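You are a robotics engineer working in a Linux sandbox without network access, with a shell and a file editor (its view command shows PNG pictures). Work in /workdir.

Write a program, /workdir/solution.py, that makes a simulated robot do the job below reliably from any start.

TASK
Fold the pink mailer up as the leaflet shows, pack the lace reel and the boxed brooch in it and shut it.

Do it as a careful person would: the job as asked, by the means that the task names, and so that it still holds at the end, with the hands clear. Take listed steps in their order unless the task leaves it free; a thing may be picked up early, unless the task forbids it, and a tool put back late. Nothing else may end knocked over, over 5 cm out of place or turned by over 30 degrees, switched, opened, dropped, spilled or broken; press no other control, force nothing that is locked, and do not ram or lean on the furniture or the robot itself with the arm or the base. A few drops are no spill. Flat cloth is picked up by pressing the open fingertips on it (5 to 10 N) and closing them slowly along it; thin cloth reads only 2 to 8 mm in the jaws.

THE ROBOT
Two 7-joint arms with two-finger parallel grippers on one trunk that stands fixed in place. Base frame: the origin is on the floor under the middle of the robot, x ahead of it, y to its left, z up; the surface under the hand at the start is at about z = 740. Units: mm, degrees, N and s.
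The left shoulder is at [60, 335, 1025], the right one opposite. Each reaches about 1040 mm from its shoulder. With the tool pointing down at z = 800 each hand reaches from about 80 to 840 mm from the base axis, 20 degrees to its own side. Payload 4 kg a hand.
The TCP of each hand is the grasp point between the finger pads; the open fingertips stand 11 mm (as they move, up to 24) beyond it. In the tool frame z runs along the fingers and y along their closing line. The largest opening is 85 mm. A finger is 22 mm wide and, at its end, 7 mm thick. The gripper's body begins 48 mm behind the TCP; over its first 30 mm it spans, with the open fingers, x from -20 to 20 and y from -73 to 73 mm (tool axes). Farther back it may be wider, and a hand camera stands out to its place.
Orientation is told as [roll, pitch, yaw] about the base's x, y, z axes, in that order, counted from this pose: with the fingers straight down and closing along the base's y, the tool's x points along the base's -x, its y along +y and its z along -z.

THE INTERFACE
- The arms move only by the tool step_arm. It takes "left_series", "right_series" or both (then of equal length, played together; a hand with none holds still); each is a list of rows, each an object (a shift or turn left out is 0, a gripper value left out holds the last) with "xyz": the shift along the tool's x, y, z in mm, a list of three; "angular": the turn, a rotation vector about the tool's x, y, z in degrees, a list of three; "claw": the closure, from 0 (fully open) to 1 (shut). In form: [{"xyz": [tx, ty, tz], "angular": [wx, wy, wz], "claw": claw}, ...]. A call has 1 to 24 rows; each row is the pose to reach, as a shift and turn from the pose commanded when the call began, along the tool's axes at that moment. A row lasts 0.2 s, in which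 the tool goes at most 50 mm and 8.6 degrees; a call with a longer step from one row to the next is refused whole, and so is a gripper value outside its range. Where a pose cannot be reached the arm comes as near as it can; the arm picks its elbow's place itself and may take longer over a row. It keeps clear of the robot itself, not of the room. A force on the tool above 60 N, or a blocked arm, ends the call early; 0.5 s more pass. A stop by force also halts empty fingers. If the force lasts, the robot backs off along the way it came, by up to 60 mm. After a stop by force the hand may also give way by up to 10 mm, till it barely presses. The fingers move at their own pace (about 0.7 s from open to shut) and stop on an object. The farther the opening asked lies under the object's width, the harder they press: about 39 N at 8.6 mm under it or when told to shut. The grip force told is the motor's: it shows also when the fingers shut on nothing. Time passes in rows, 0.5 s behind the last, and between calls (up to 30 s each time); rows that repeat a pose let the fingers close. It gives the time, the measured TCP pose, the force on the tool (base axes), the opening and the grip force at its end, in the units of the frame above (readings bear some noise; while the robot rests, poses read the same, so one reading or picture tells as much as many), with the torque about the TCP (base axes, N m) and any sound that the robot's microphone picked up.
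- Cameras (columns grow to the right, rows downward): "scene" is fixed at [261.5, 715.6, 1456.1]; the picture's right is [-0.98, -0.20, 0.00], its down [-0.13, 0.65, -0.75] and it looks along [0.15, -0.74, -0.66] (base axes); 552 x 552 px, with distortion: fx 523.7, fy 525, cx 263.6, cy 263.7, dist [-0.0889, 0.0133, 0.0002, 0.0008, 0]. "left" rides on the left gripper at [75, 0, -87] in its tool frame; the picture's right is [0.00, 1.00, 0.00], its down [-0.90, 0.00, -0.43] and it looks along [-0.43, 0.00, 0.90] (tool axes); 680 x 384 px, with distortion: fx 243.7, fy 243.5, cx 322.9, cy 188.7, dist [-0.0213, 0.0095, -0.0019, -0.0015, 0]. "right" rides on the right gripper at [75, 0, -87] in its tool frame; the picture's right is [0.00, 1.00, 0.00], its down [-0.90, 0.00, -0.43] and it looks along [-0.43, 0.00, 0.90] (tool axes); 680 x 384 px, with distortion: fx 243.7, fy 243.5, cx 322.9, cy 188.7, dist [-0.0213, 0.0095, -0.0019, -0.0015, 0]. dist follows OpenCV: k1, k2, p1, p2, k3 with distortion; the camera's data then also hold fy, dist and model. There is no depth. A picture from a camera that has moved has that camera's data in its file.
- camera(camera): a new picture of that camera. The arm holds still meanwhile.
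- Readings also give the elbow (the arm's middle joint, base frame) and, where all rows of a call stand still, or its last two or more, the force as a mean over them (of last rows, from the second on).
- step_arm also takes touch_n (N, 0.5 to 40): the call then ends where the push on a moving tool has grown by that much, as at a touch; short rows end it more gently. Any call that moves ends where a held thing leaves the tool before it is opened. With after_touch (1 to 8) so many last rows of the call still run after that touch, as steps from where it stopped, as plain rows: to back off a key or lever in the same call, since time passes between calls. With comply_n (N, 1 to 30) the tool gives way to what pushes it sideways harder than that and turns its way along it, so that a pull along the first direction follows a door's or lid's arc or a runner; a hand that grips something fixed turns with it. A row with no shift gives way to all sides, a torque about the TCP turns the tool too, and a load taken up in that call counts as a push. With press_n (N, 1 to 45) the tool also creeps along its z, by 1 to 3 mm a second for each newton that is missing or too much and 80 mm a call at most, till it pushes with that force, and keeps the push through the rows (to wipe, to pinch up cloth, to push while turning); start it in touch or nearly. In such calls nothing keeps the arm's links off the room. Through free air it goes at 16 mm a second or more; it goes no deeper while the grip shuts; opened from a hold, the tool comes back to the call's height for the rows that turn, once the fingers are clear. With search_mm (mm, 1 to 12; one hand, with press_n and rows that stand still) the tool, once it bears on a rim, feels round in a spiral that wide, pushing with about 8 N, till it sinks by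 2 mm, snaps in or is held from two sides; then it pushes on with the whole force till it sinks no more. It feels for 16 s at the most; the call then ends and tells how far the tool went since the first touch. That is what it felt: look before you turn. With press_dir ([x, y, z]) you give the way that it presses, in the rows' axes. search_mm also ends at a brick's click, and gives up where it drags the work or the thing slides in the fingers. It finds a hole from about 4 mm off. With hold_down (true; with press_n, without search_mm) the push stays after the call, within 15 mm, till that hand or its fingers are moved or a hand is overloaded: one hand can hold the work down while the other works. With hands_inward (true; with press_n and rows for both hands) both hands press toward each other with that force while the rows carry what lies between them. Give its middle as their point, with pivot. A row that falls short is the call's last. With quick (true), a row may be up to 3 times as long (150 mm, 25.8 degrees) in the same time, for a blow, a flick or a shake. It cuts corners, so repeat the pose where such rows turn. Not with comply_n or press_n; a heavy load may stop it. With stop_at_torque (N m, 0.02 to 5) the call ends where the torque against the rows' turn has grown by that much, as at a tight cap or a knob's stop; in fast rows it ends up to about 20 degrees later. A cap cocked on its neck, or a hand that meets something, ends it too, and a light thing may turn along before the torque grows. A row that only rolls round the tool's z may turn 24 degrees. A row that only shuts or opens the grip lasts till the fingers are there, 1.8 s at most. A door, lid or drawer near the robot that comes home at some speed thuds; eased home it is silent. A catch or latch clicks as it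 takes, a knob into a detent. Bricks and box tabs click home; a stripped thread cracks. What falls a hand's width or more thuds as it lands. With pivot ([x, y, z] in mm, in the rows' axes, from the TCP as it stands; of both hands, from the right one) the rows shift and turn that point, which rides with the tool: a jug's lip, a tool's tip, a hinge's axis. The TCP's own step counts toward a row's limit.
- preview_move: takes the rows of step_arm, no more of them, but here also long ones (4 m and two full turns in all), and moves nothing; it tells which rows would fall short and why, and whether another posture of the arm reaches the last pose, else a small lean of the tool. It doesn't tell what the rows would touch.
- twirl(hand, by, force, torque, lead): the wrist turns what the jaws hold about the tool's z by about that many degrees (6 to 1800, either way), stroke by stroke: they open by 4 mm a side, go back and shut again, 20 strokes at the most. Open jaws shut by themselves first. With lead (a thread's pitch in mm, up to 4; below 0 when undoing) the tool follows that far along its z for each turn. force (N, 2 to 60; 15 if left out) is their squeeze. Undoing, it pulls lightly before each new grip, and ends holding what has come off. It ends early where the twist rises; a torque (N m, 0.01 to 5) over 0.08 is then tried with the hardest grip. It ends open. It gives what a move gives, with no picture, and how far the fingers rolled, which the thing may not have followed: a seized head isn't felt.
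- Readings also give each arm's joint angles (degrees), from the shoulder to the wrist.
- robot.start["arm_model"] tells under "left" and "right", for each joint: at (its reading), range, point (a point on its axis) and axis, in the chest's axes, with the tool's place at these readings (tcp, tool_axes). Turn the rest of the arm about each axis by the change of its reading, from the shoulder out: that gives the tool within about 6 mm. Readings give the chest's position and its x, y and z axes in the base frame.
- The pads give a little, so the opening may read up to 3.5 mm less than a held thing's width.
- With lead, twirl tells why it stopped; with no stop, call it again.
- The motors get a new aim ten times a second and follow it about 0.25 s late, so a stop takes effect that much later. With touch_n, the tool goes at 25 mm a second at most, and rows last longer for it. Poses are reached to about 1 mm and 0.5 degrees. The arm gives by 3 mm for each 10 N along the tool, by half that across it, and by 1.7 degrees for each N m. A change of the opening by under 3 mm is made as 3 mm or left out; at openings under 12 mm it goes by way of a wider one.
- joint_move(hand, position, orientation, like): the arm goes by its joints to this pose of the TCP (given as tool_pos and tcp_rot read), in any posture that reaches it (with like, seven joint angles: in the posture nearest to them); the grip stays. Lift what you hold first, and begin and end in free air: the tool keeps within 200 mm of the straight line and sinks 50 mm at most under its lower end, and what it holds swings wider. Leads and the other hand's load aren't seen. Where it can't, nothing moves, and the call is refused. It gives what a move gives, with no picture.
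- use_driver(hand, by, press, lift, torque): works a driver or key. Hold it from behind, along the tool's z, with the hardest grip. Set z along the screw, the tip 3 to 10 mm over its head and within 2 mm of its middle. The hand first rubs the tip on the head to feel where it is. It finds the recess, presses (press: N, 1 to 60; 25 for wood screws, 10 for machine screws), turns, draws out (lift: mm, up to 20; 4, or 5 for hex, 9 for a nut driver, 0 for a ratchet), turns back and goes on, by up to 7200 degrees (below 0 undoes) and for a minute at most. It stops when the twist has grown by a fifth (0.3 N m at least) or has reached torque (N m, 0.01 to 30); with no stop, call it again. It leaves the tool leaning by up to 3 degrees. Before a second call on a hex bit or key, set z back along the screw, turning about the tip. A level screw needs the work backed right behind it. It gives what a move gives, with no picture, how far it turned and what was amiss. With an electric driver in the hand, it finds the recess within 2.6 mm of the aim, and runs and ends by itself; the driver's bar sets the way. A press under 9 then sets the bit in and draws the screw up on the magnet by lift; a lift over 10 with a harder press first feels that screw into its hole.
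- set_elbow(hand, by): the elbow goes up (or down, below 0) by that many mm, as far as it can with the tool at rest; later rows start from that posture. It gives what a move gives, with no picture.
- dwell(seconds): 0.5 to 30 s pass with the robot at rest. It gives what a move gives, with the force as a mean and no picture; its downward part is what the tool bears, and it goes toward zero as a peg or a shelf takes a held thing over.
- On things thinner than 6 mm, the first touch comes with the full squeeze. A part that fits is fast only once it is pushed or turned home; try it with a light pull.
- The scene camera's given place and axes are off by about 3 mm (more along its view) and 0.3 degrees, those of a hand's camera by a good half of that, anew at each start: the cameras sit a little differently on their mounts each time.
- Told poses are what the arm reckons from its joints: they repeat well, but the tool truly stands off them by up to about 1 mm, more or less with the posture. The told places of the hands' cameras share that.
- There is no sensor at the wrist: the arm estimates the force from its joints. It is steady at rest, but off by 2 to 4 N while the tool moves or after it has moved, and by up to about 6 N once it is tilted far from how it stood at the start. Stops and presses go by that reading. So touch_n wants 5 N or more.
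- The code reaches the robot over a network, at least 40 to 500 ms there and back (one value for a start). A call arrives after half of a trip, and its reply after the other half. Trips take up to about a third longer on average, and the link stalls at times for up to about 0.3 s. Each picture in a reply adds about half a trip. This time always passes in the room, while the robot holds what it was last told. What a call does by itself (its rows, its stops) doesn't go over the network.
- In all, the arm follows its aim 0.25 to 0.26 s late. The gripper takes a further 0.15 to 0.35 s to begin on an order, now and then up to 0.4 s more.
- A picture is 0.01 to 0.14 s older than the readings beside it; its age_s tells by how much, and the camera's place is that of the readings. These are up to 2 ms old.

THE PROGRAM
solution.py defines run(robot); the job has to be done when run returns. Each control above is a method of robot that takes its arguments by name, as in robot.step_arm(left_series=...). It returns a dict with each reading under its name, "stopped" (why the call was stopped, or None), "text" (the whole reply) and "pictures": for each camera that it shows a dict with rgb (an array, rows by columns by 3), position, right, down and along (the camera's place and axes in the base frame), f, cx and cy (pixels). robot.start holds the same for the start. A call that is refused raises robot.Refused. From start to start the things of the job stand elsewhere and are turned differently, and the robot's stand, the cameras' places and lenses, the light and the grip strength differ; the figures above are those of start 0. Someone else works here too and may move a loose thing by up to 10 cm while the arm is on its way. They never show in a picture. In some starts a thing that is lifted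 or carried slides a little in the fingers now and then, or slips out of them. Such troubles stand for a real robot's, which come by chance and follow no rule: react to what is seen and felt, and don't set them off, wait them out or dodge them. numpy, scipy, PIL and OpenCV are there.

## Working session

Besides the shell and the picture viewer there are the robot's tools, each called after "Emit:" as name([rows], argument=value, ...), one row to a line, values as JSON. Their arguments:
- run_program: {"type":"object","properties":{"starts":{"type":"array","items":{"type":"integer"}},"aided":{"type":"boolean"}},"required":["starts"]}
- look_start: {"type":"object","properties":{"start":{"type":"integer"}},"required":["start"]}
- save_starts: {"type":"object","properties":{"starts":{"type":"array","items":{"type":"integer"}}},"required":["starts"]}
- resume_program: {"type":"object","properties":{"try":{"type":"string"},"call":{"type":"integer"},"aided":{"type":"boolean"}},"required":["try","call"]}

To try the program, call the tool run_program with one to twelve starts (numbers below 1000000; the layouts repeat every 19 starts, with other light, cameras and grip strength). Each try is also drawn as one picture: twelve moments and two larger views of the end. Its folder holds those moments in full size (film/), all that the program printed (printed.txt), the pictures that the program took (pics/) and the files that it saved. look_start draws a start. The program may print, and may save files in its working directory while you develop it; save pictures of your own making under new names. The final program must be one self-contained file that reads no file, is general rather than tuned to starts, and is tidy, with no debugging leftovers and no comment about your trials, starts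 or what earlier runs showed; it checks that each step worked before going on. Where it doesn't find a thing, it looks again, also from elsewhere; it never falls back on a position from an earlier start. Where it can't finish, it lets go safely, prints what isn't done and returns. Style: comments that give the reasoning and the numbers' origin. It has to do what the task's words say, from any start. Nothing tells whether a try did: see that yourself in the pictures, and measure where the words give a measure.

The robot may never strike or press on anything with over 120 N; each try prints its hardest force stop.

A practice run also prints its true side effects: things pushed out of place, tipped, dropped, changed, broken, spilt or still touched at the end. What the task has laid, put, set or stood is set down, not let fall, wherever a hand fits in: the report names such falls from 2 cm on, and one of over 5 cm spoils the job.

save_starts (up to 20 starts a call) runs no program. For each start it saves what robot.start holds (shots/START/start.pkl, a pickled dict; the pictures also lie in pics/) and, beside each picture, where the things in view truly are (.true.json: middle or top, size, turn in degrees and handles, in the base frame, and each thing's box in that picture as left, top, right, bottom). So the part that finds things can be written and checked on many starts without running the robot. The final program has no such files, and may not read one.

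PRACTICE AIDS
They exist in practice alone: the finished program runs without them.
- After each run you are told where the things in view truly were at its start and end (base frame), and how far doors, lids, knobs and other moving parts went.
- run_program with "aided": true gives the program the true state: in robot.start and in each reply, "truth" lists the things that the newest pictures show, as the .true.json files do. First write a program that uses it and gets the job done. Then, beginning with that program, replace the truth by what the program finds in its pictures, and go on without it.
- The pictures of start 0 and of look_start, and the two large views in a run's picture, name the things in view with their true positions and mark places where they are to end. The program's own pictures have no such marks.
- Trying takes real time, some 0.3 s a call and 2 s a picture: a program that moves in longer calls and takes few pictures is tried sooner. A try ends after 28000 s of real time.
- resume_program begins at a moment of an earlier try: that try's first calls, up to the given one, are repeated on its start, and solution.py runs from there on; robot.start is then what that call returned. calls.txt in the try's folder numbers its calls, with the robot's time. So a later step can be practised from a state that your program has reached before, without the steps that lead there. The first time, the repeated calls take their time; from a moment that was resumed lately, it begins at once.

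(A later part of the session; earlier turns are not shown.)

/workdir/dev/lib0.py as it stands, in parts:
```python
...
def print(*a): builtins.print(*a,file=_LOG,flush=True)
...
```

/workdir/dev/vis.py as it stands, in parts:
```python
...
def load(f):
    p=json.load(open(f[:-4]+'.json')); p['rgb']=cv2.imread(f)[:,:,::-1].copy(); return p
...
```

View /workdir/runs/040_start0/film.png

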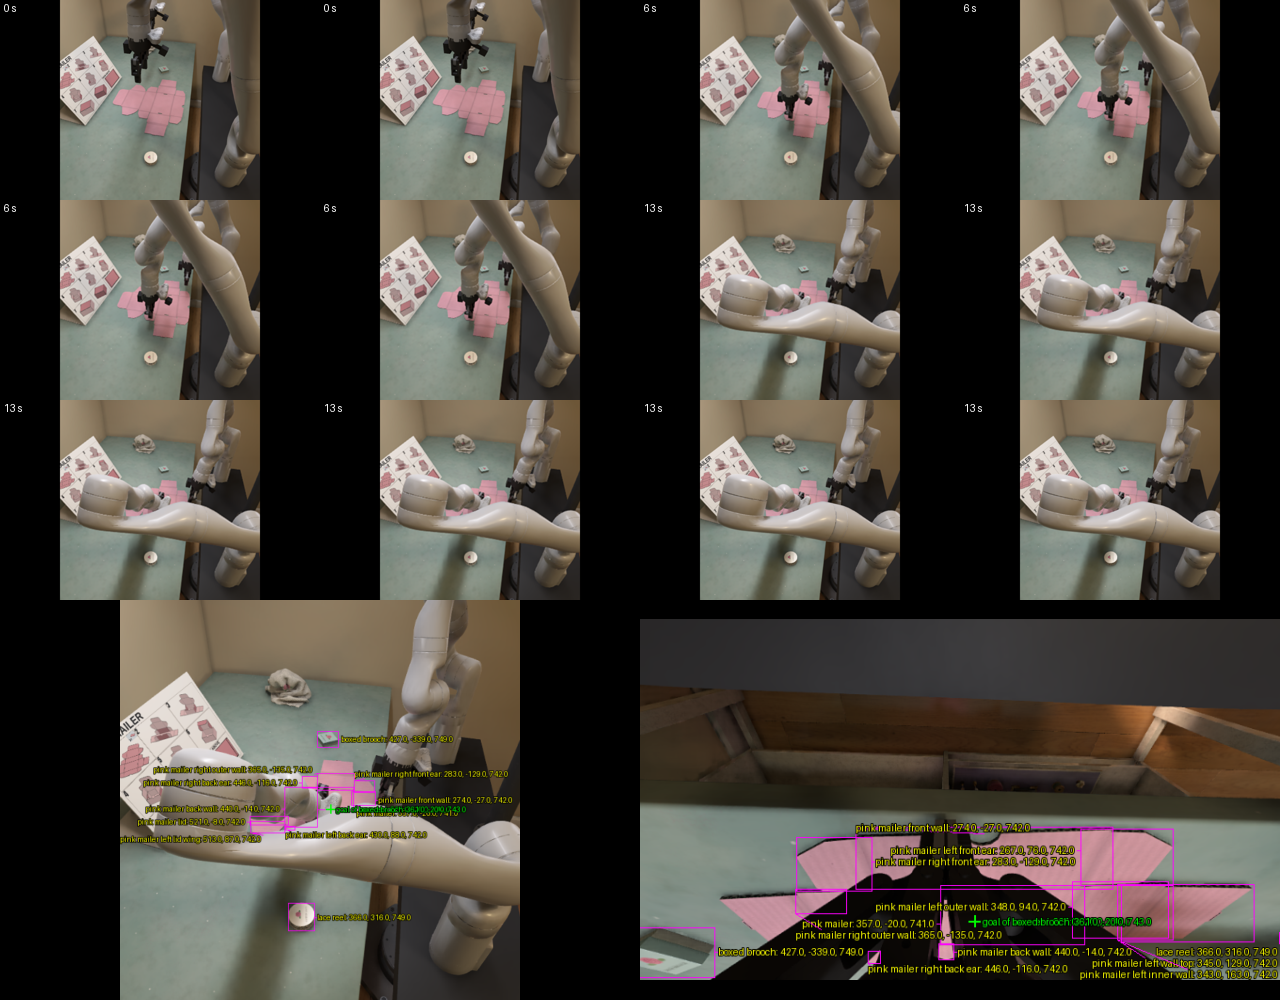

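```bash
cd /workdir; cat dev/vis.py; cat shots/0/pics/000_left.json; python3 - <<'E'
import pickle
s=pickle.load(open('shots/0/start.pkl','rb')); print(s.keys()); print({k:(v if k!='rgb' else v.shape) for k,v in s['pictures']['left'].items()}); print(s['text'][:1500])
E
```

```text
import cv2,json,numpy as np
def load(f):
    p=json.load(open(f[:-4]+'.json')); p['rgb']=cv2.imread(f)[:,:,::-1].copy(); return p
def proj(p,X):
    X=np.asarray(X,float); d=X-np.array(p['position']); z=d@np.array(p['along']); z=np.where(z>1,z,np.nan)
    x=d@np.array(p['right'])/z; y=d@np.array(p['down'])/z
    k1,k2,p1,p2,k3=p['dist']; r=x*x+y*y; s=1+k1*r+k2*r*r+k3*r**3
    return np.stack([p['f']*(x*s+2*p1*x*y+p2*(r+2*x*x))+p['cx'], p['fy']*(y*s+p1*(r+2*y*y)+2*p2*x*y)+p['cy']],-1)
def plane(p,o,u,v,ur,vr,s,grid=10,lab=50):
    U,W=np.meshgrid(np.arange(ur[0],ur[1],1/s),np.arange(vr[0],vr[1],1/s))
    X=np.array(o)+U[...,None]*np.array(u)+W[...,None]*np.array(v)
    q=np.nan_to_num(proj(p,X),nan=-9).astype(np.float32)
    im=cv2.remap(p['rgb'][:,:,::-1].copy(),q[...,0],q[...,1],cv2.INTER_CUBIC)
    if grid:
        for a in range(int(np.ceil(ur[0]/grid))*grid,ur[1],grid):
            for b in range(int(np.ceil(vr[0]/grid))*grid,vr[1],grid):
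                cv2.circle(im,(int(round((a-ur[0])*s)),int(round((b-vr[0])*s))),2 if a%lab==0 and b%lab==0 else 1,(255,255,0) if a%lab==0 and b%lab==0 else (0,255,255),-1)
            if a%lab==0: cv2.putText(im,str(a),(int((a-ur[0])*s)-10,12),0,.4,(0,255,0),1)
        for b in range(int(np.ceil(vr[0]/lab))*lab,vr[1],lab): cv2.putText(im,str(b),(0,int((b-vr[0])*s)+4),0,.4,(0,255,0),1)
    return im
{"position": [356.1, 157.7, 1142.2], "right": [-0.0002, 1.0, -0.0001], "down": [0.9024, 0.0003, 0.4308], "along": [0.4308, -0.0001, -0.9024], "f": 243.7, "cx": 322.9, "cy": 188.7, "fy": 243.5, "dist": [-0.0213, 0.0095, -0.0019, -0.0015, 0], "model": "radial", "age_s": 0.045}dict_keys(['stopped', 'text', 'time', 'left_tool_pos', 'left_tcp_rot', 'left_force', 'left_ft_torque', 'left_finger_gap', 'left_finger_force', 'left_joint angles', 'left_elbow', 'right_tool_pos', 'right_tcp_rot', 'right_force', 'right_ft_torque', 'right_finger_gap', 'right_finger_force', 'right_joint angles', 'right_elbow', 'chest position', 'chest axes', 'pictures', 'arm_model'])
{'position': array([ 356.1,  157.7, 1142.2]), 'right': array([-2.e-04,  1.e+00, -1.e-04]), 'down': array([9.024e-01, 3.000e-04, 4.308e-01]), 'along': array([ 4.308e-01, -1.000e-04, -9.024e-01]), 'f': 243.7, 'cx': 322.9, 'cy': 188.7, 'fy': 243.5, 'dist': array([-0.0213,  0.0095, -0.0019, -0.0015,  0.    ]), 'model': 'radial', 'age_s': 0.045, 'rgb': (384, 680, 3)}
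time: 0.0
left_tool_pos: [432.0, 157.1, 1056.5]
left_tcp_rot: [0.0, 0.0, 0.0]
left_force: [0.0, 0.0, 0.0]
left_ft_torque: [0.0, 0.0, 0.0]
left_finger_gap: 85.3
left_finger_force: 0.1
left_joint angles: [-1.9, 17.8, -36.5, 87.1, 10.7, 78.6, 144.6]
left_elbow: [184.1, 341.0, 1427.0]
right_tool_pos: [490.8, -233.7, 1031.5]
right_tcp_rot: [0.0, 0.0, 0.0]
right_force: [0.0, 0.0, 0.0]
right_ft_torque: [0.0, 0.0, 0.0]
right_finger_gap: 85.3
right_finger_force: 0.1
right_joint angles: [-23.9, 29.7, -58.6, 84.5, 25.4, 80.0, 144.2]
right_elbow: [243.1, -420.1, 1393.0]
chest position: [-0.1, -0.1, 1024.9]
chest axes: [[1.0, 0.0004, 0.0], [-0.0004, 1.0, 0.0], [0.0, 0.0, 1.0]]
```

```bash
cd /workdir; ls; ls dev
```

```text
dev
pics
runs
shots
solution.py
start0
v
L
e1.py
e10.py
e11.py
e12.py
e13.py
e14.py
e15.py
e16.py
e17.py
e18.py
e19.py
e2.py
e20.py
e21.py
e22.py
e23.py
e24.py
e25.py
e26.py
e3.py
e4.py
e5.py
e6.py
e7.py
e8.py
e9.py
g1.py
geo.py
lib0.py
mk.sh
mont.py
s2.py
t1.py
vis.py
```

```bash
cd /workdir; cat dev/lib0.py
```

```text
import numpy as np, cv2, time, os, json
from scipy.spatial.transform import Rotation as Rot
np.set_printoptions(suppress=True, precision=1, linewidth=200)
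_LOG=open('log.txt','w')
import builtins
def print(*a): builtins.print(*a,file=_LOG,flush=True)
R0 = np.diag([-1., 1., -1.])
def V(*a): return np.array(a, float)
def unit(v): v=np.asarray(v,float); return v/np.linalg.norm(v)
def rx(a): return Rot.from_euler('x', a, degrees=True).as_matrix()
def ry(a): return Rot.from_euler('y', a, degrees=True).as_matrix()
def rz(a): return Rot.from_euler('z', a, degrees=True).as_matrix()
def rv(axis,a): return Rot.from_rotvec(unit(axis)*np.radians(a)).as_matrix()
def rpy(r): return Rot.from_euler('xyz', r, degrees=True).as_matrix() @ R0
def to_rpy(R): return Rot.from_matrix(R @ R0.T).as_euler('xyz', degrees=True)
def frame(z, y):
    z=unit(z); y=np.asarray(y,float); y=unit(y-z*(y@z)); return np.c_[np.cross(y,z), y, z]
HANDS=('left','right')
class Bot:
    def __init__(s, robot):
        s.r=robot; s.last=robot.start; s.cmd={}; s.claw={}; s.T={}
        for h in HANDS: s.sync(h); s.claw[h]=None
        s.note(robot.start)
    def note(s, o):
        for t in o.get('truth',[]) or []: s.T[t['name']]=t
    def pose(s,h): return V(*s.last[h+'_tool_pos']), rpy(s.last[h+'_tcp_rot'])
    def sync(s,h): s.cmd[h]=s.pose(h)
    def force(s,h): return V(*s.last[h+'_force'])
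    def rows(s, paths, **kw):
        """paths: hand -> list of (p,R,claw)"""
        n=max(len(p) for p in paths.values())
        for h,path in paths.items():
            d=min(np.linalg.norm(p-309.5*R[:,2]-V(60,335 if h=='left' else -335,1025)) for p,R,c in path)
            if d<262: print('  NEAR',h,round(d))
        for i in range(0,n,24):
            a={}
            end={}
            for h,path in paths.items():
                path=(list(path)+[path[-1]]*(n-len(path)))[i:i+24]
                p0,Q=s.cmd[h]; rows=[]
                for p,R,c in path:
                    row={'xyz':(Q.T@(p-p0)).tolist(),'angular':Rot.from_matrix(Q.T@R).as_rotvec(degrees=True).tolist()}
                    if c is not None: row['claw']=float(c); s.claw[h]=c
                    rows.append(row)
                a[h+'_series']=rows; end[h]=path[-1][:2]
            s.last=s.r.step_arm(**a,**kw); s.note(s.last)
            s.cmd.update(end)
            for k in s.last:
                if ('sound' in k or 'heard' in k) and s.last[k]: print('  SOUND',k,s.last[k])
            if 'click' in s.last['text'] or 'thud' in s.last['text']: print('  TEXT',[l for l in s.last['text'].split('\n') if 'click' in l or 'thud' in l])
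            if s.last['stopped']:
                print('  stopped:',s.last['stopped'][:90])
                for h in paths: s.sync(h)
                if 'held thing' in s.last['stopped'] and not getattr(s,'carry',0):
                    return s.go(**{h:paths[h][-1] for h in paths},**kw)
                return False
            if 'press_n' in kw or 'comply_n' in kw:
                for h in paths: s.sync(h)
            for h in paths:
                e=s.pose(h)[0]-s.cmd[h][0]
                if np.linalg.norm(e)>20: print('  OFF',h,e,s.last['text'][:300],s.last[h+'_joint angles']); raise RuntimeError('off')
        return True
    def go(s, left=None, right=None, mm=40., deg=8., **kw):
        """each hand: list of waypoints (p,R,claw); both lists are played together, leg by leg"""
        W={h:(w if isinstance(w,list) else [w]) for h,w in (('left',left),('right',right)) if w is not None}
        n=max(len(w) for w in W.values()); cur={h:s.cmd[h] for h in W}; out={h:[] for h in W}
        for k in range(n):
            tg={}; m=1
            for h,w in W.items():
                t=w[min(k,len(w)-1)]; p=cur[h][0] if t[0] is None else np.asarray(t[0],float); R=cur[h][1] if t[1] is None else t[1]
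                d=Rot.from_matrix(cur[h][1].T@R).as_rotvec()
                tg[h]=(p,R,t[2] if len(t)>2 else None,d)
                m=max(m,int(np.ceil(max(np.linalg.norm(p-cur[h][0])/mm,np.degrees(np.linalg.norm(d))/deg)-1e-6)))
            for h,(p,R,c,d) in tg.items():
                for j in range(1,m+1):
                    out[h].append((cur[h][0]+(p-cur[h][0])*j/m, cur[h][1]@Rot.from_rotvec(d*j/m).as_matrix(), c))
                cur[h]=(p,R)
        return s.rows(out,**kw)
    def press(s,h,n,rows=3,hold=True,**kw):
        p,R=s.cmd[h]
        return s.rows({h:[(p,R,None)]*rows},press_n=n,hold_down=hold,press_dir=(R.T@V(0,0,-1)).tolist(),**kw)
    def cam(s,c):
        o=s.r.camera(camera=c); s.note(o); s.pic=o; return o['pictures'][c]
    def st(s,tag=''):
        o=s.last
        print(tag,'t=%.1f'%o['time'],' | '.join('%s p%s e%s F%s g%.1f/%.0f'%(h[0],V(*o[h+'_tool_pos']),s.pose(h)[0]-s.cmd[h][0],V(*o[h+'_force']),o[h+'_finger_gap'],o[h+'_finger_force']) for h in HANDS))
    def ang(s,tag=''):
        m=s.T.get('pink mailer',{})
        print(tag,m.get('centre'),m.get('yaw'),m.get('tilt'),' '.join('%s=%.0f'%(''.join(w[0] for w in n.split()[2:]),t['now']) for n,t in sorted(s.T.items()) if abs(t.get('now',0))>0.5))
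TIP=24.
class Fr:
    """mailer frame: origin on the table under the base's middle"""
    def __init__(s,c,yaw): s.c=V(c[0],c[1],740.); s.R=rz(yaw); s.yaw=yaw
    def p(s,*a): return s.c+s.R@V(*a)
    def tip(s,t,R,c=None,ty=0,tx=0,tz=TIP):
        Rw=s.R@R; return (s.p(*t)-Rw@V(tx,ty,tz),Rw,c)
    def inv(s,p): return s.R.T@(np.asarray(p,float)-s.c)
def true_frame(b):
    m=b.T['pink mailer']; return Fr(m['centre'],m['yaw']+90)
_B=np.array([[0,1,0],[0,0,1],[1,0,0.]]); _S=np.diag([1.,-1,1])
def side(s,el,roll=0,back=0):
    """hand of side s (-1 right,+1 left) coming from its own side; roll 0 camera on top, 90 camera to the front"""
    R=rz(back)@rx(-el)@ry(-roll)@_B
    return R if s<0 else _S@R@_S
def tipz(gap): return 24-30.3*(0.997-np.sqrt(1-((gap/2+4.5)/57.15)**2))
def claw(gap): return float(np.clip(1-gap/85.,0,1))
def _lift(s,h,d=V(0,0,30),c=None):
    s.go(**{h:(s.cmd[h][0]+d,None,c)}); s.sync(h)
Bot.lift=_lift
def _dw(s,t): s.last=s.r.dwell(seconds=t); s.note(s.last)
Bot.dw=_dw
def onwall(M,th,r,y,R,sx=1):
    """shut tip against the outer face of the back (sx=1) or front (-1) wall at angle th"""
    a=np.radians(th); u=V(sx*np.cos(a),0,np.sin(a)); n=V(-sx*np.sin(a),0,np.cos(a))
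    d=max((R@V(i*11,j*7,0))@n for i in (1,-1) for j in (1,-1))
    return M.tip(V(sx*51.6,y,1.4)+r*u-(1.4+d)*n,R,1)
def ontop(M,x,y,z,R):
    """lowest corner of shut tip at height z"""
    d=max(-(R@V(i*11,j*7,0))[2] for i in (1,-1) for j in (1,-1))
    return M.tip((x,y,z+d),R,1)
def onarc(M,a,r,y,R,th):
    """shut tip behind a flap of direction th, contact at polar (a,r) about the back crease"""
    a=np.radians(a); t=np.radians(th); n=V(-np.sin(t),0,np.cos(t))
    d=max((R@V(i*11,j*7,0))@n for i in (1,-1) for j in (1,-1))
    return M.tip(V(51.6+r*np.cos(a),y,1.4+r*np.sin(a))-d*n,R,1)
def _rep(b,t,h='right'): b.ang('%s t=%.0f F%s e%s'%(t,b.last['time'],b.force(h),b.pose(h)[0]-b.cmd[h][0]))
Bot.rep=_rep
HAND={-1:'right',1:'left'}
CORN=[V(i*11,j*7,0) for i in (1,-1) for j in (1,-1)]+[V(i*11,j*13,-6) for i in (1,-1) for j in (1,-1)]
def ear(b,M,s,sx,pre=[]):
    h=HAND[s]; R=side(s,28,0,-sx*(16 if sx>0 else 10))
    def P(a,r):
        a=np.radians(a); u=V(-sx*np.sin(a),s*np.cos(a),0); n=V(-sx*np.cos(a),-s*np.sin(a),0)
        c=max((R@k for k in CORN),key=lambda c:c@n)
        t=V(sx*53,s*79.8,0)+r*u-1.4*n-c; t[2]=17
        return M.tip(t,R,1)
    Q=lambda u,v,z=17: M.tip((sx*u,s*v,z),R,1)
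    b.go(**{h:pre+[Q(84,150,25),Q(82,114)]+[P(a,r) for a,r in ((10,40),(35,39),(60,37),(85,35),(110,34),(130,33),(150,32),(171,32))]},mm=30); b.rep('in',h)
    b.go(**{h:[P(a,r) for a,r in ((171,32),(150,32),(125,33),(100,34))]+[Q(22,105),Q(22,145,22)]},mm=30); b.rep('out',h)
def pinch_front(b,M,s,other=None):
    RP=side(s,60,0); P=lambda z,g,v=42: M.tip((-51.8,s*v,z),RP,claw(g)); h=HAND[s]
    kw={h:[M.tip((-55,s*120,120),side(s,45),claw(35)),P(80,35,66),P(38,35)]}
    if other: kw[HAND[-s]]=other
    b.go(**kw); b.go(**{h:[P(38,0)]*4}); b.press(h,20); b.rep('hold',h)
def wall1(b,M,s,pre=[]):
    h=HAND[s]; X=lambda v,z,el=98: M.tip((-28,s*v,z),side(s,el,0),1,tx=11)
    A=lambda a,r,el: X(83.2+r*np.cos(np.radians(a)),1.4+r*np.sin(np.radians(a)),el)
    b.go(**{h:pre+[X(230,50),X(226,6)]})
    b.go(**{h:[X(224,-1.5),X(216,-1.5),X(207.5,-1.5),X(207.5,-1.5),X(207.3,5),X(206,12),X(202.5,22),X(195,33,95),X(184,42,88),X(172,47,80),X(161,49,72)]},mm=20); b.rep('lift',h)
    b.go(**{h:[A(45,90.5,66),A(60,89.5,60)]},mm=20); b.rep('arc',h)
    b.go(**{h:[A(75,88.5,55),A(90,88,50),A(105,87.5,45),A(118,87,45)]},mm=25); b.rep('peak',h)
def wall1b(b,M,s):
    h=HAND[s]; X=lambda v,z,el=98: M.tip((-28,s*v,z),side(s,el,0),1,tx=11)
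    Y=lambda v,z,el: M.tip((-5,s*v,z),ry(-15)@side(s,el,90),1,ty=-s*7)
    A=lambda a,r,el: Y(83.2+r*np.cos(np.radians(a)),1.4+r*np.sin(np.radians(a)),el)
    b.go(**{h:[Y(165,48,38)]}); b.rep('rest',h)
    b.go(**{h:[A(38,77,38),A(50,77,40),A(65,77,48),A(80,77,56),A(95,77,65)]},mm=20); b.rep('up',h)
    b.go(**{h:[Y(72,73,72),Y(68,66,80)]},mm=20); b.rep('p1',h)
    b.go(**{h:[Y(65,60,88)]},mm=20); b.rep('p2',h)
    b.go(**{h:[Y(65,55,95)]},mm=20); b.rep('p3',h); b.cam(h)
    b.go(**{h:[Y(70,72,85),Y(85,82,70),Y(125,75,50),Y(165,62,40)]}); b.rep('rest',h)
def wall2(b,M,s):
    h=HAND[s]
    def T(v,z,el,g,tl=15): return M.tip((-5,s*v,z),ry(-tl)@side(s,el,90),claw(g),ty=s*g/2,tz=tipz(g))
    b.go(**{h:[T(195,38,38,50)]*3+[T(165,42,38,50),T(135,46,38,50),T(110,47,38,50),T(86,46,38,50)]},mm=30); b.rep('w2b',h)
    b.go(**{h:[T(85.5,44,60,50),T(85.5,38,75,45),T(85.5,32,90,40),T(85.5,27,90,34)]},mm=20); b.rep('over',h); b.cam(h)
    b.go(**{h:[T(85,25,90,22)]*2+[M.tip((-5,s*80,23),ry(-15)@R0,1)]*5},mm=20); b.rep('shut',h); b.st()
    b.go(**{h:[M.tip((-5,s*78,23),ry(-15)@R0,claw(30))]*3+[M.tip((-25,s*78,90),ry(-15)@R0,claw(30))]}); b.rep('free',h); b.cam(h)
def nudge(b,M,s):
    h=HAND[s]; R=side(s,15,-30,28)
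    W=lambda th,y=62: onwall(M,th,45,s*y,R)
    b.go(**{h:[M.tip((95,s*150,45),R,1),W(55,110),W(55),W(75),W(97),W(97)]}); b.rep('nudge',h)
    b.go(**{h:[W(62),W(60,150)]}); b.rep('nudged',h)
def unpinch(b,M,s):
    h=HAND[s]; b.go(**{h:[(None,None,claw(35))]*3+[M.tip((-52,s*66,90),side(s,60,0),claw(35))]}); b.sync(h)
def hold_ears(b,M,s):
    h=HAND[s]; R=side(s,25,0); E=lambda z,g,v=73: M.tip((1,s*v,z),R,claw(g),tx=-11,tz=tipz(g))
    b.go(**{h:[E(100,58,120),E(75,58),E(62,58)]}); b.press(h,14,hold=False); b.rep('on ears',h)
    p,R=b.cmd[h]; b.rows({h:[(p-R[:,2]*2,R,claw(26))]*6},press_n=18,hold_down=True,press_dir=(R.T@V(0,0,-1)).tolist()); b.rep('drawn',h); b.st(); b.cam(h)
def wall0(b,M,s,pre=[],roll=9):
    h=HAND[s]; o=HAND[-s]; p,R=b.pose(o); c=M.p(0,-s*83,0); Q=M.R@rx(s*roll)@M.R.T
    X=lambda v,z,el=26: M.tip((-22,s*v,z),side(s,el,0),1)
    b.cmd[o]=(p,R)
    b.go(**{h:pre+[X(240,16)],o:[(p,R)]*len(pre)+[(c+Q@(p+V(0,0,1)-c),Q@R)]},deg=3); b.rep('rolled',h)
    b.go(**{h:[X(190,14)]}); b.rep('under',h); b.cam(h)
    b.go(**{o:(p,R)},deg=3); b.press(o,20); b.rep('down',h)
    def A(a,r,el,ph):
        u=V(np.cos(np.radians(a)),np.sin(np.radians(a))); n=V(np.sin(np.radians(ph)),-np.cos(np.radians(ph)))
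        d=11*abs(np.cos(np.radians(ph-el)))+1.4; q=V(83.2,1.4)+r*u+d*n
        return X(q[0],q[1],el)
    b.go(**{h:[A(25,101,26,40)]},mm=20); b.rep('25',h)
    b.go(**{h:[A(40,99,26,60),A(55,97,30,80)]},mm=20); b.rep('55',h)
    b.go(**{h:[A(70,95,35,95),A(85,93,40,110)]},mm=20); b.rep('85',h)
    b.go(**{h:[A(100,91,45,130),A(112,88,50,150)]},mm=20); b.rep('112',h)
    b.go(**{h:[A(120,80,60,170),A(125,70,65,190)]},mm=20); b.rep('125',h); b.cam(h)
    b.go(**{h:[X(55,85,60),X(90,95,50),X(140,85,42),X(180,65,38)]}); b.rep('rest',h)
```

```bash
cd /workdir; cat dev/s2.py; echo ------; cat dev/e25.py; echo -----; cat dev/mk.sh dev/L dev/vis.py dev/mont.py
```

```text
def A_(b,k):
    for n,t in b.T.items():
        if ''.join(w[0] for w in n.split()[2:])==k and 'now' in t: return t['now']
def need(b,k,lo,hi=999):
    if not lo<=A_(b,k)<=hi: raise SystemExit
def carry(b,M,M2):
    def at(F,s,c,z): return F.tip((s*(64+c),s*(135+c),z),R0,1)
    b.go(left=[at(M,1,9,40),at(M,1,9,4)],right=[at(M,-1,9,40),at(M,-1,9,4)])
    b.go(left=[at(M,1,9,-.5),at(M,1,1.5,-.5)],right=[at(M,-1,9,-.5),at(M,-1,1.5,-.5)],mm=8)
    n=max(2,int(abs(M2.yaw-M.yaw)/5)+1,int(np.linalg.norm(M2.c-M.c)/20)+1)
    Fs=[Fr(M.c+(M2.c-M.c)*k/n,M.yaw+(M2.yaw-M.yaw)*k/n) for k in range(1,n+1)]
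    b.go(left=[at(F,1,1.5,-.5) for F in Fs]+[at(M2,1,1.5,-.5),at(M2,1,8,0),at(M2,1,8,40)],right=[at(F,-1,1.5,-.5) for F in Fs]+[at(M2,-1,1.5,-.5),at(M2,-1,8,0),at(M2,-1,8,40)]); b.rep('carried')
def front(b,M):
    RL=side(1,47,90,15)
    F=lambda x,z,lean=-12: M.tip((x,-26,z),ry(lean)@R0,1,tx=-11)
    b.go(left=[ontop(M,24,60,60,RL),ontop(M,24,15,25,RL),ontop(M,24,15,5,RL)],right=[F(-128,50),F(-124,25),F(-120,-20)]); b.press('left',30); b.rep('hold')
    arc=lambda a,d=20: F(-51.6-62*np.cos(np.radians(a))+d*.21+5,62*np.sin(np.radians(a))-d)
    b.go(right=[arc(a) for a in (0,0,8,16,26,38,50)],mm=20); b.rep('f50'); need(b,'fw',35)
    def W(th,el,lean,dz=0,r=52):
        p,R,c=onwall(M,th,r,-26,ry(-lean)@side(-1,el,90),-1); return (p-V(0,0,dz),R,c)
    b.go(right=[W(65,90,10,r=44),W(80,88,8,r=48),W(100,85,8,r=50),W(120,80,8),W(140,78,8,2)],mm=25); b.rep('f140')
    b.go(right=[W(152,78,8,8),W(160,78,8,10)],mm=6); b.rep('f160'); b.dw(4); b.rep('held'); b.cam('scene')
    b.go(right=[W(th,80,8) for th in (150,130,110,90,70)]+[M.tip((-85,-26,90),side(-1,80,90),1)]); b.rep('free'); need(b,'fw',80)
def roll(b,M,s,a,c0,other=None):
    """holder on side s tips the blank about its own edge"""
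    o=HAND[s]; p,R=b.pose(o); b.cmd[o]=(p,R); c=M.p(0,s*c0,2); Q=M.R@rx(-s*a)@M.R.T
    kw={o:[(c+Q@(p+V(0,0,2)-c),Q@R)]}
    if other: kw[HAND[-s]]=other
    b.go(**kw,deg=4); return p,R
def back(b,M):
    RB=side(-1,38,0,-12)
    b.go(left=(b.cmd['left'][0]+V(0,15,85),None)); b.sync('left')
    pinch_front(b,M,1,[M.tip((30,-120,130),side(-1,70,45),1),M.tip((150,-140,90),RB,1),ontop(M,238,-105,25,RB)])
    M=true_frame(b)
    p,R=roll(b,M,1,12,126,ontop(M,238,-95,2,RB)); b.rep('rolled')
    b.go(right=ontop(M,238,-56,2,RB)); b.rep('under'); b.cam('right')
    b.go(left=(p,R),deg=4); b.press('left',20); b.rep('down')
    A=lambda a,ro: onarc(M,a+5,187,-55,side(-1,38-a*.08,a*.85,-12+a*.3),a+5)
    b.go(right=[A(8,0),A(20,0)]); b.rep('20'); need(b,'bw',12)
    b.go(right=[A(a,0) for a in (35,50,65)]); b.rep('65')
    b.go(right=[A(a,0) for a in (80,92,101)]); b.rep('104'); b.cam('scene')
    b.go(right=[A(a,0) for a in (90,75,60,45)]); b.rep('rest')
    b.go(right=(b.cmd['right'][0]+M.R@V(0,-75,0),None))
def pinch_back(b,M,s=-1,bw=56):
    h=HAND[s]; c=V(51.6,0,1.4)
    def P(th,v,g): Q=ry(90-th); return M.tip(c+Q@V(0,s*v,31),Q@side(s,21,0),claw(g))
    b.go(**{h:[M.tip((130,s*170,110),side(s,30,-20),claw(44)),P(bw,150,44),P(bw,72,44)]}); b.rep('in',h); b.cam(h)
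    b.go(**{h:[P(70,70,30),P(90,65,20),P(90,64,0),P(90,64,0),P(90,64,0),P(90,64,0)]},deg=6); b.press(h,20); b.rep('hold',h); b.st()
def ear(b,M,s,sx,pre=[],z=14,u0=84):
    h=HAND[s]; R=side(s,28,0,-sx*(16 if sx>0 else 10))
    def P(a,r):
        a=np.radians(a); u=V(-sx*np.sin(a),s*np.cos(a),0); n=V(-sx*np.cos(a),-s*np.sin(a),0)
        c=max((R@k for k in CORN),key=lambda c:c@n)
        t=V(sx*53,s*79.8,0)+r*u-1.4*n-c; t[2]=z
        return M.tip(t,R,1)
    Q=lambda u,v,z=z: M.tip((sx*u,s*v,z),R,1)
    b.go(**{h:pre+[Q(u0,150,25),Q(u0-2,112)]+[P(a,r) for a,r in ((10,40),(35,39))]},mm=30); b.rep('35',h)
    b.go(**{h:[P(a,r) for a,r in ((60,37),(85,35),(110,34),(130,33),(150,32),(165,32))]},mm=30); b.rep('in',h)
    b.go(**{h:[P(a,r) for a,r in ((165,32),(150,32),(125,33),(100,34))]+[Q(22,105),Q(22,145,22)]},mm=30); b.rep('out',h)

def pinch_front(b,M,s,other=None):
    RP=side(s,80,0); P=lambda z,g,v=38: M.tip((-51.8,s*v,z),RP,claw(g)); h=HAND[s]
    kw={h:[M.tip((-10,s*60,110),side(s,70,45),claw(35)),P(85,35,48),P(36,35)]}
    if other: kw[HAND[-s]]=other
    b.go(**kw); b.go(**{h:[P(36,0)]*4}); b.rep('hold',h)
------
def run(robot):
    b=Bot(robot); M=true_frame(b); b.ang(); carry(b,M,Fr((338,-20),0)); M=true_frame(b)
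    front(b,M); M=true_frame(b); back(b,M); M=true_frame(b); pinch_back(b,M)
-----
#!/bin/bash
cd /workdir; cat dev/lib0.py "$@" > solution.py
#!/bin/bash
d=$(ls -d /workdir/runs/* | tail -1); echo $d; cat $d/log.txt | cut -c1-220
import cv2,json,numpy as np
def load(f):
    p=json.load(open(f[:-4]+'.json')); p['rgb']=cv2.imread(f)[:,:,::-1].copy(); return p
def proj(p,X):
    X=np.asarray(X,float); d=X-np.array(p['position']); z=d@np.array(p['along']); z=np.where(z>1,z,np.nan)
    x=d@np.array(p['right'])/z; y=d@np.array(p['down'])/z
    k1,k2,p1,p2,k3=p['dist']; r=x*x+y*y; s=1+k1*r+k2*r*r+k3*r**3
    return np.stack([p['f']*(x*s+2*p1*x*y+p2*(r+2*x*x))+p['cx'], p['fy']*(y*s+p1*(r+2*y*y)+2*p2*x*y)+p['cy']],-1)
def plane(p,o,u,v,ur,vr,s,grid=10,lab=50):
    U,W=np.meshgrid(np.arange(ur[0],ur[1],1/s),np.arange(vr[0],vr[1],1/s))
    X=np.array(o)+U[...,None]*np.array(u)+W[...,None]*np.array(v)
    q=np.nan_to_num(proj(p,X),nan=-9).astype(np.float32)
    im=cv2.remap(p['rgb'][:,:,::-1].copy(),q[...,0],q[...,1],cv2.INTER_CUBIC)
    if grid:
        for a in range(int(np.ceil(ur[0]/grid))*grid,ur[1],grid):
            for b in range(int(np.ceil(vr[0]/grid))*grid,vr[1],grid):
                cv2.circle(im,(int(round((a-ur[0])*s)),int(round((b-vr[0])*s))),2 if a%lab==0 and b%lab==0 else 1,(255,255,0) if a%lab==0 and b%lab==0 else (0,255,255),-1)
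            if a%lab==0: cv2.putText(im,str(a),(int((a-ur[0])*s)-10,12),0,.4,(0,255,0),1)
        for b in range(int(np.ceil(vr[0]/lab))*lab,vr[1],lab): cv2.putText(im,str(b),(0,int((b-vr[0])*s)+4),0,.4,(0,255,0),1)
    return im
import sys,cv2,numpy as np
# usage: mont.py out cols scale files...
out,cols,sc=sys.argv[1],int(sys.argv[2]),float(sys.argv[3])
ims=[]
for f in sys.argv[4:]:
    crop=None
    if ':' in f: f,c=f.split(':'); crop=list(map(int,c.split(',')))
    im=cv2.imread(f)
    if crop: im=im[crop[1]:crop[3],crop[0]:crop[2]]
    im=cv2.resize(im,None,fx=sc,fy=sc,interpolation=cv2.INTER_CUBIC if sc>1 else cv2.INTER_AREA)
    cv2.putText(im,f.split('/')[-1][:-4],(3,14),0,0.45,(0,255,255),1)
    ims.append(im)
rows=[]
for i in range(0,len(ims),cols):
    r=ims[i:i+cols]; H=max(a.shape[0] for a in r)
    rows.append(np.hstack([np.pad(a,((0,H-a.shape[0]),(0,0),(0,0))) for a in r]))
W=max(r.shape[1] for r in rows)
cv2.imwrite(out,np.vstack([np.pad(r,((0,0),(0,W-r.shape[1]),(0,0))) for r in rows]))
```

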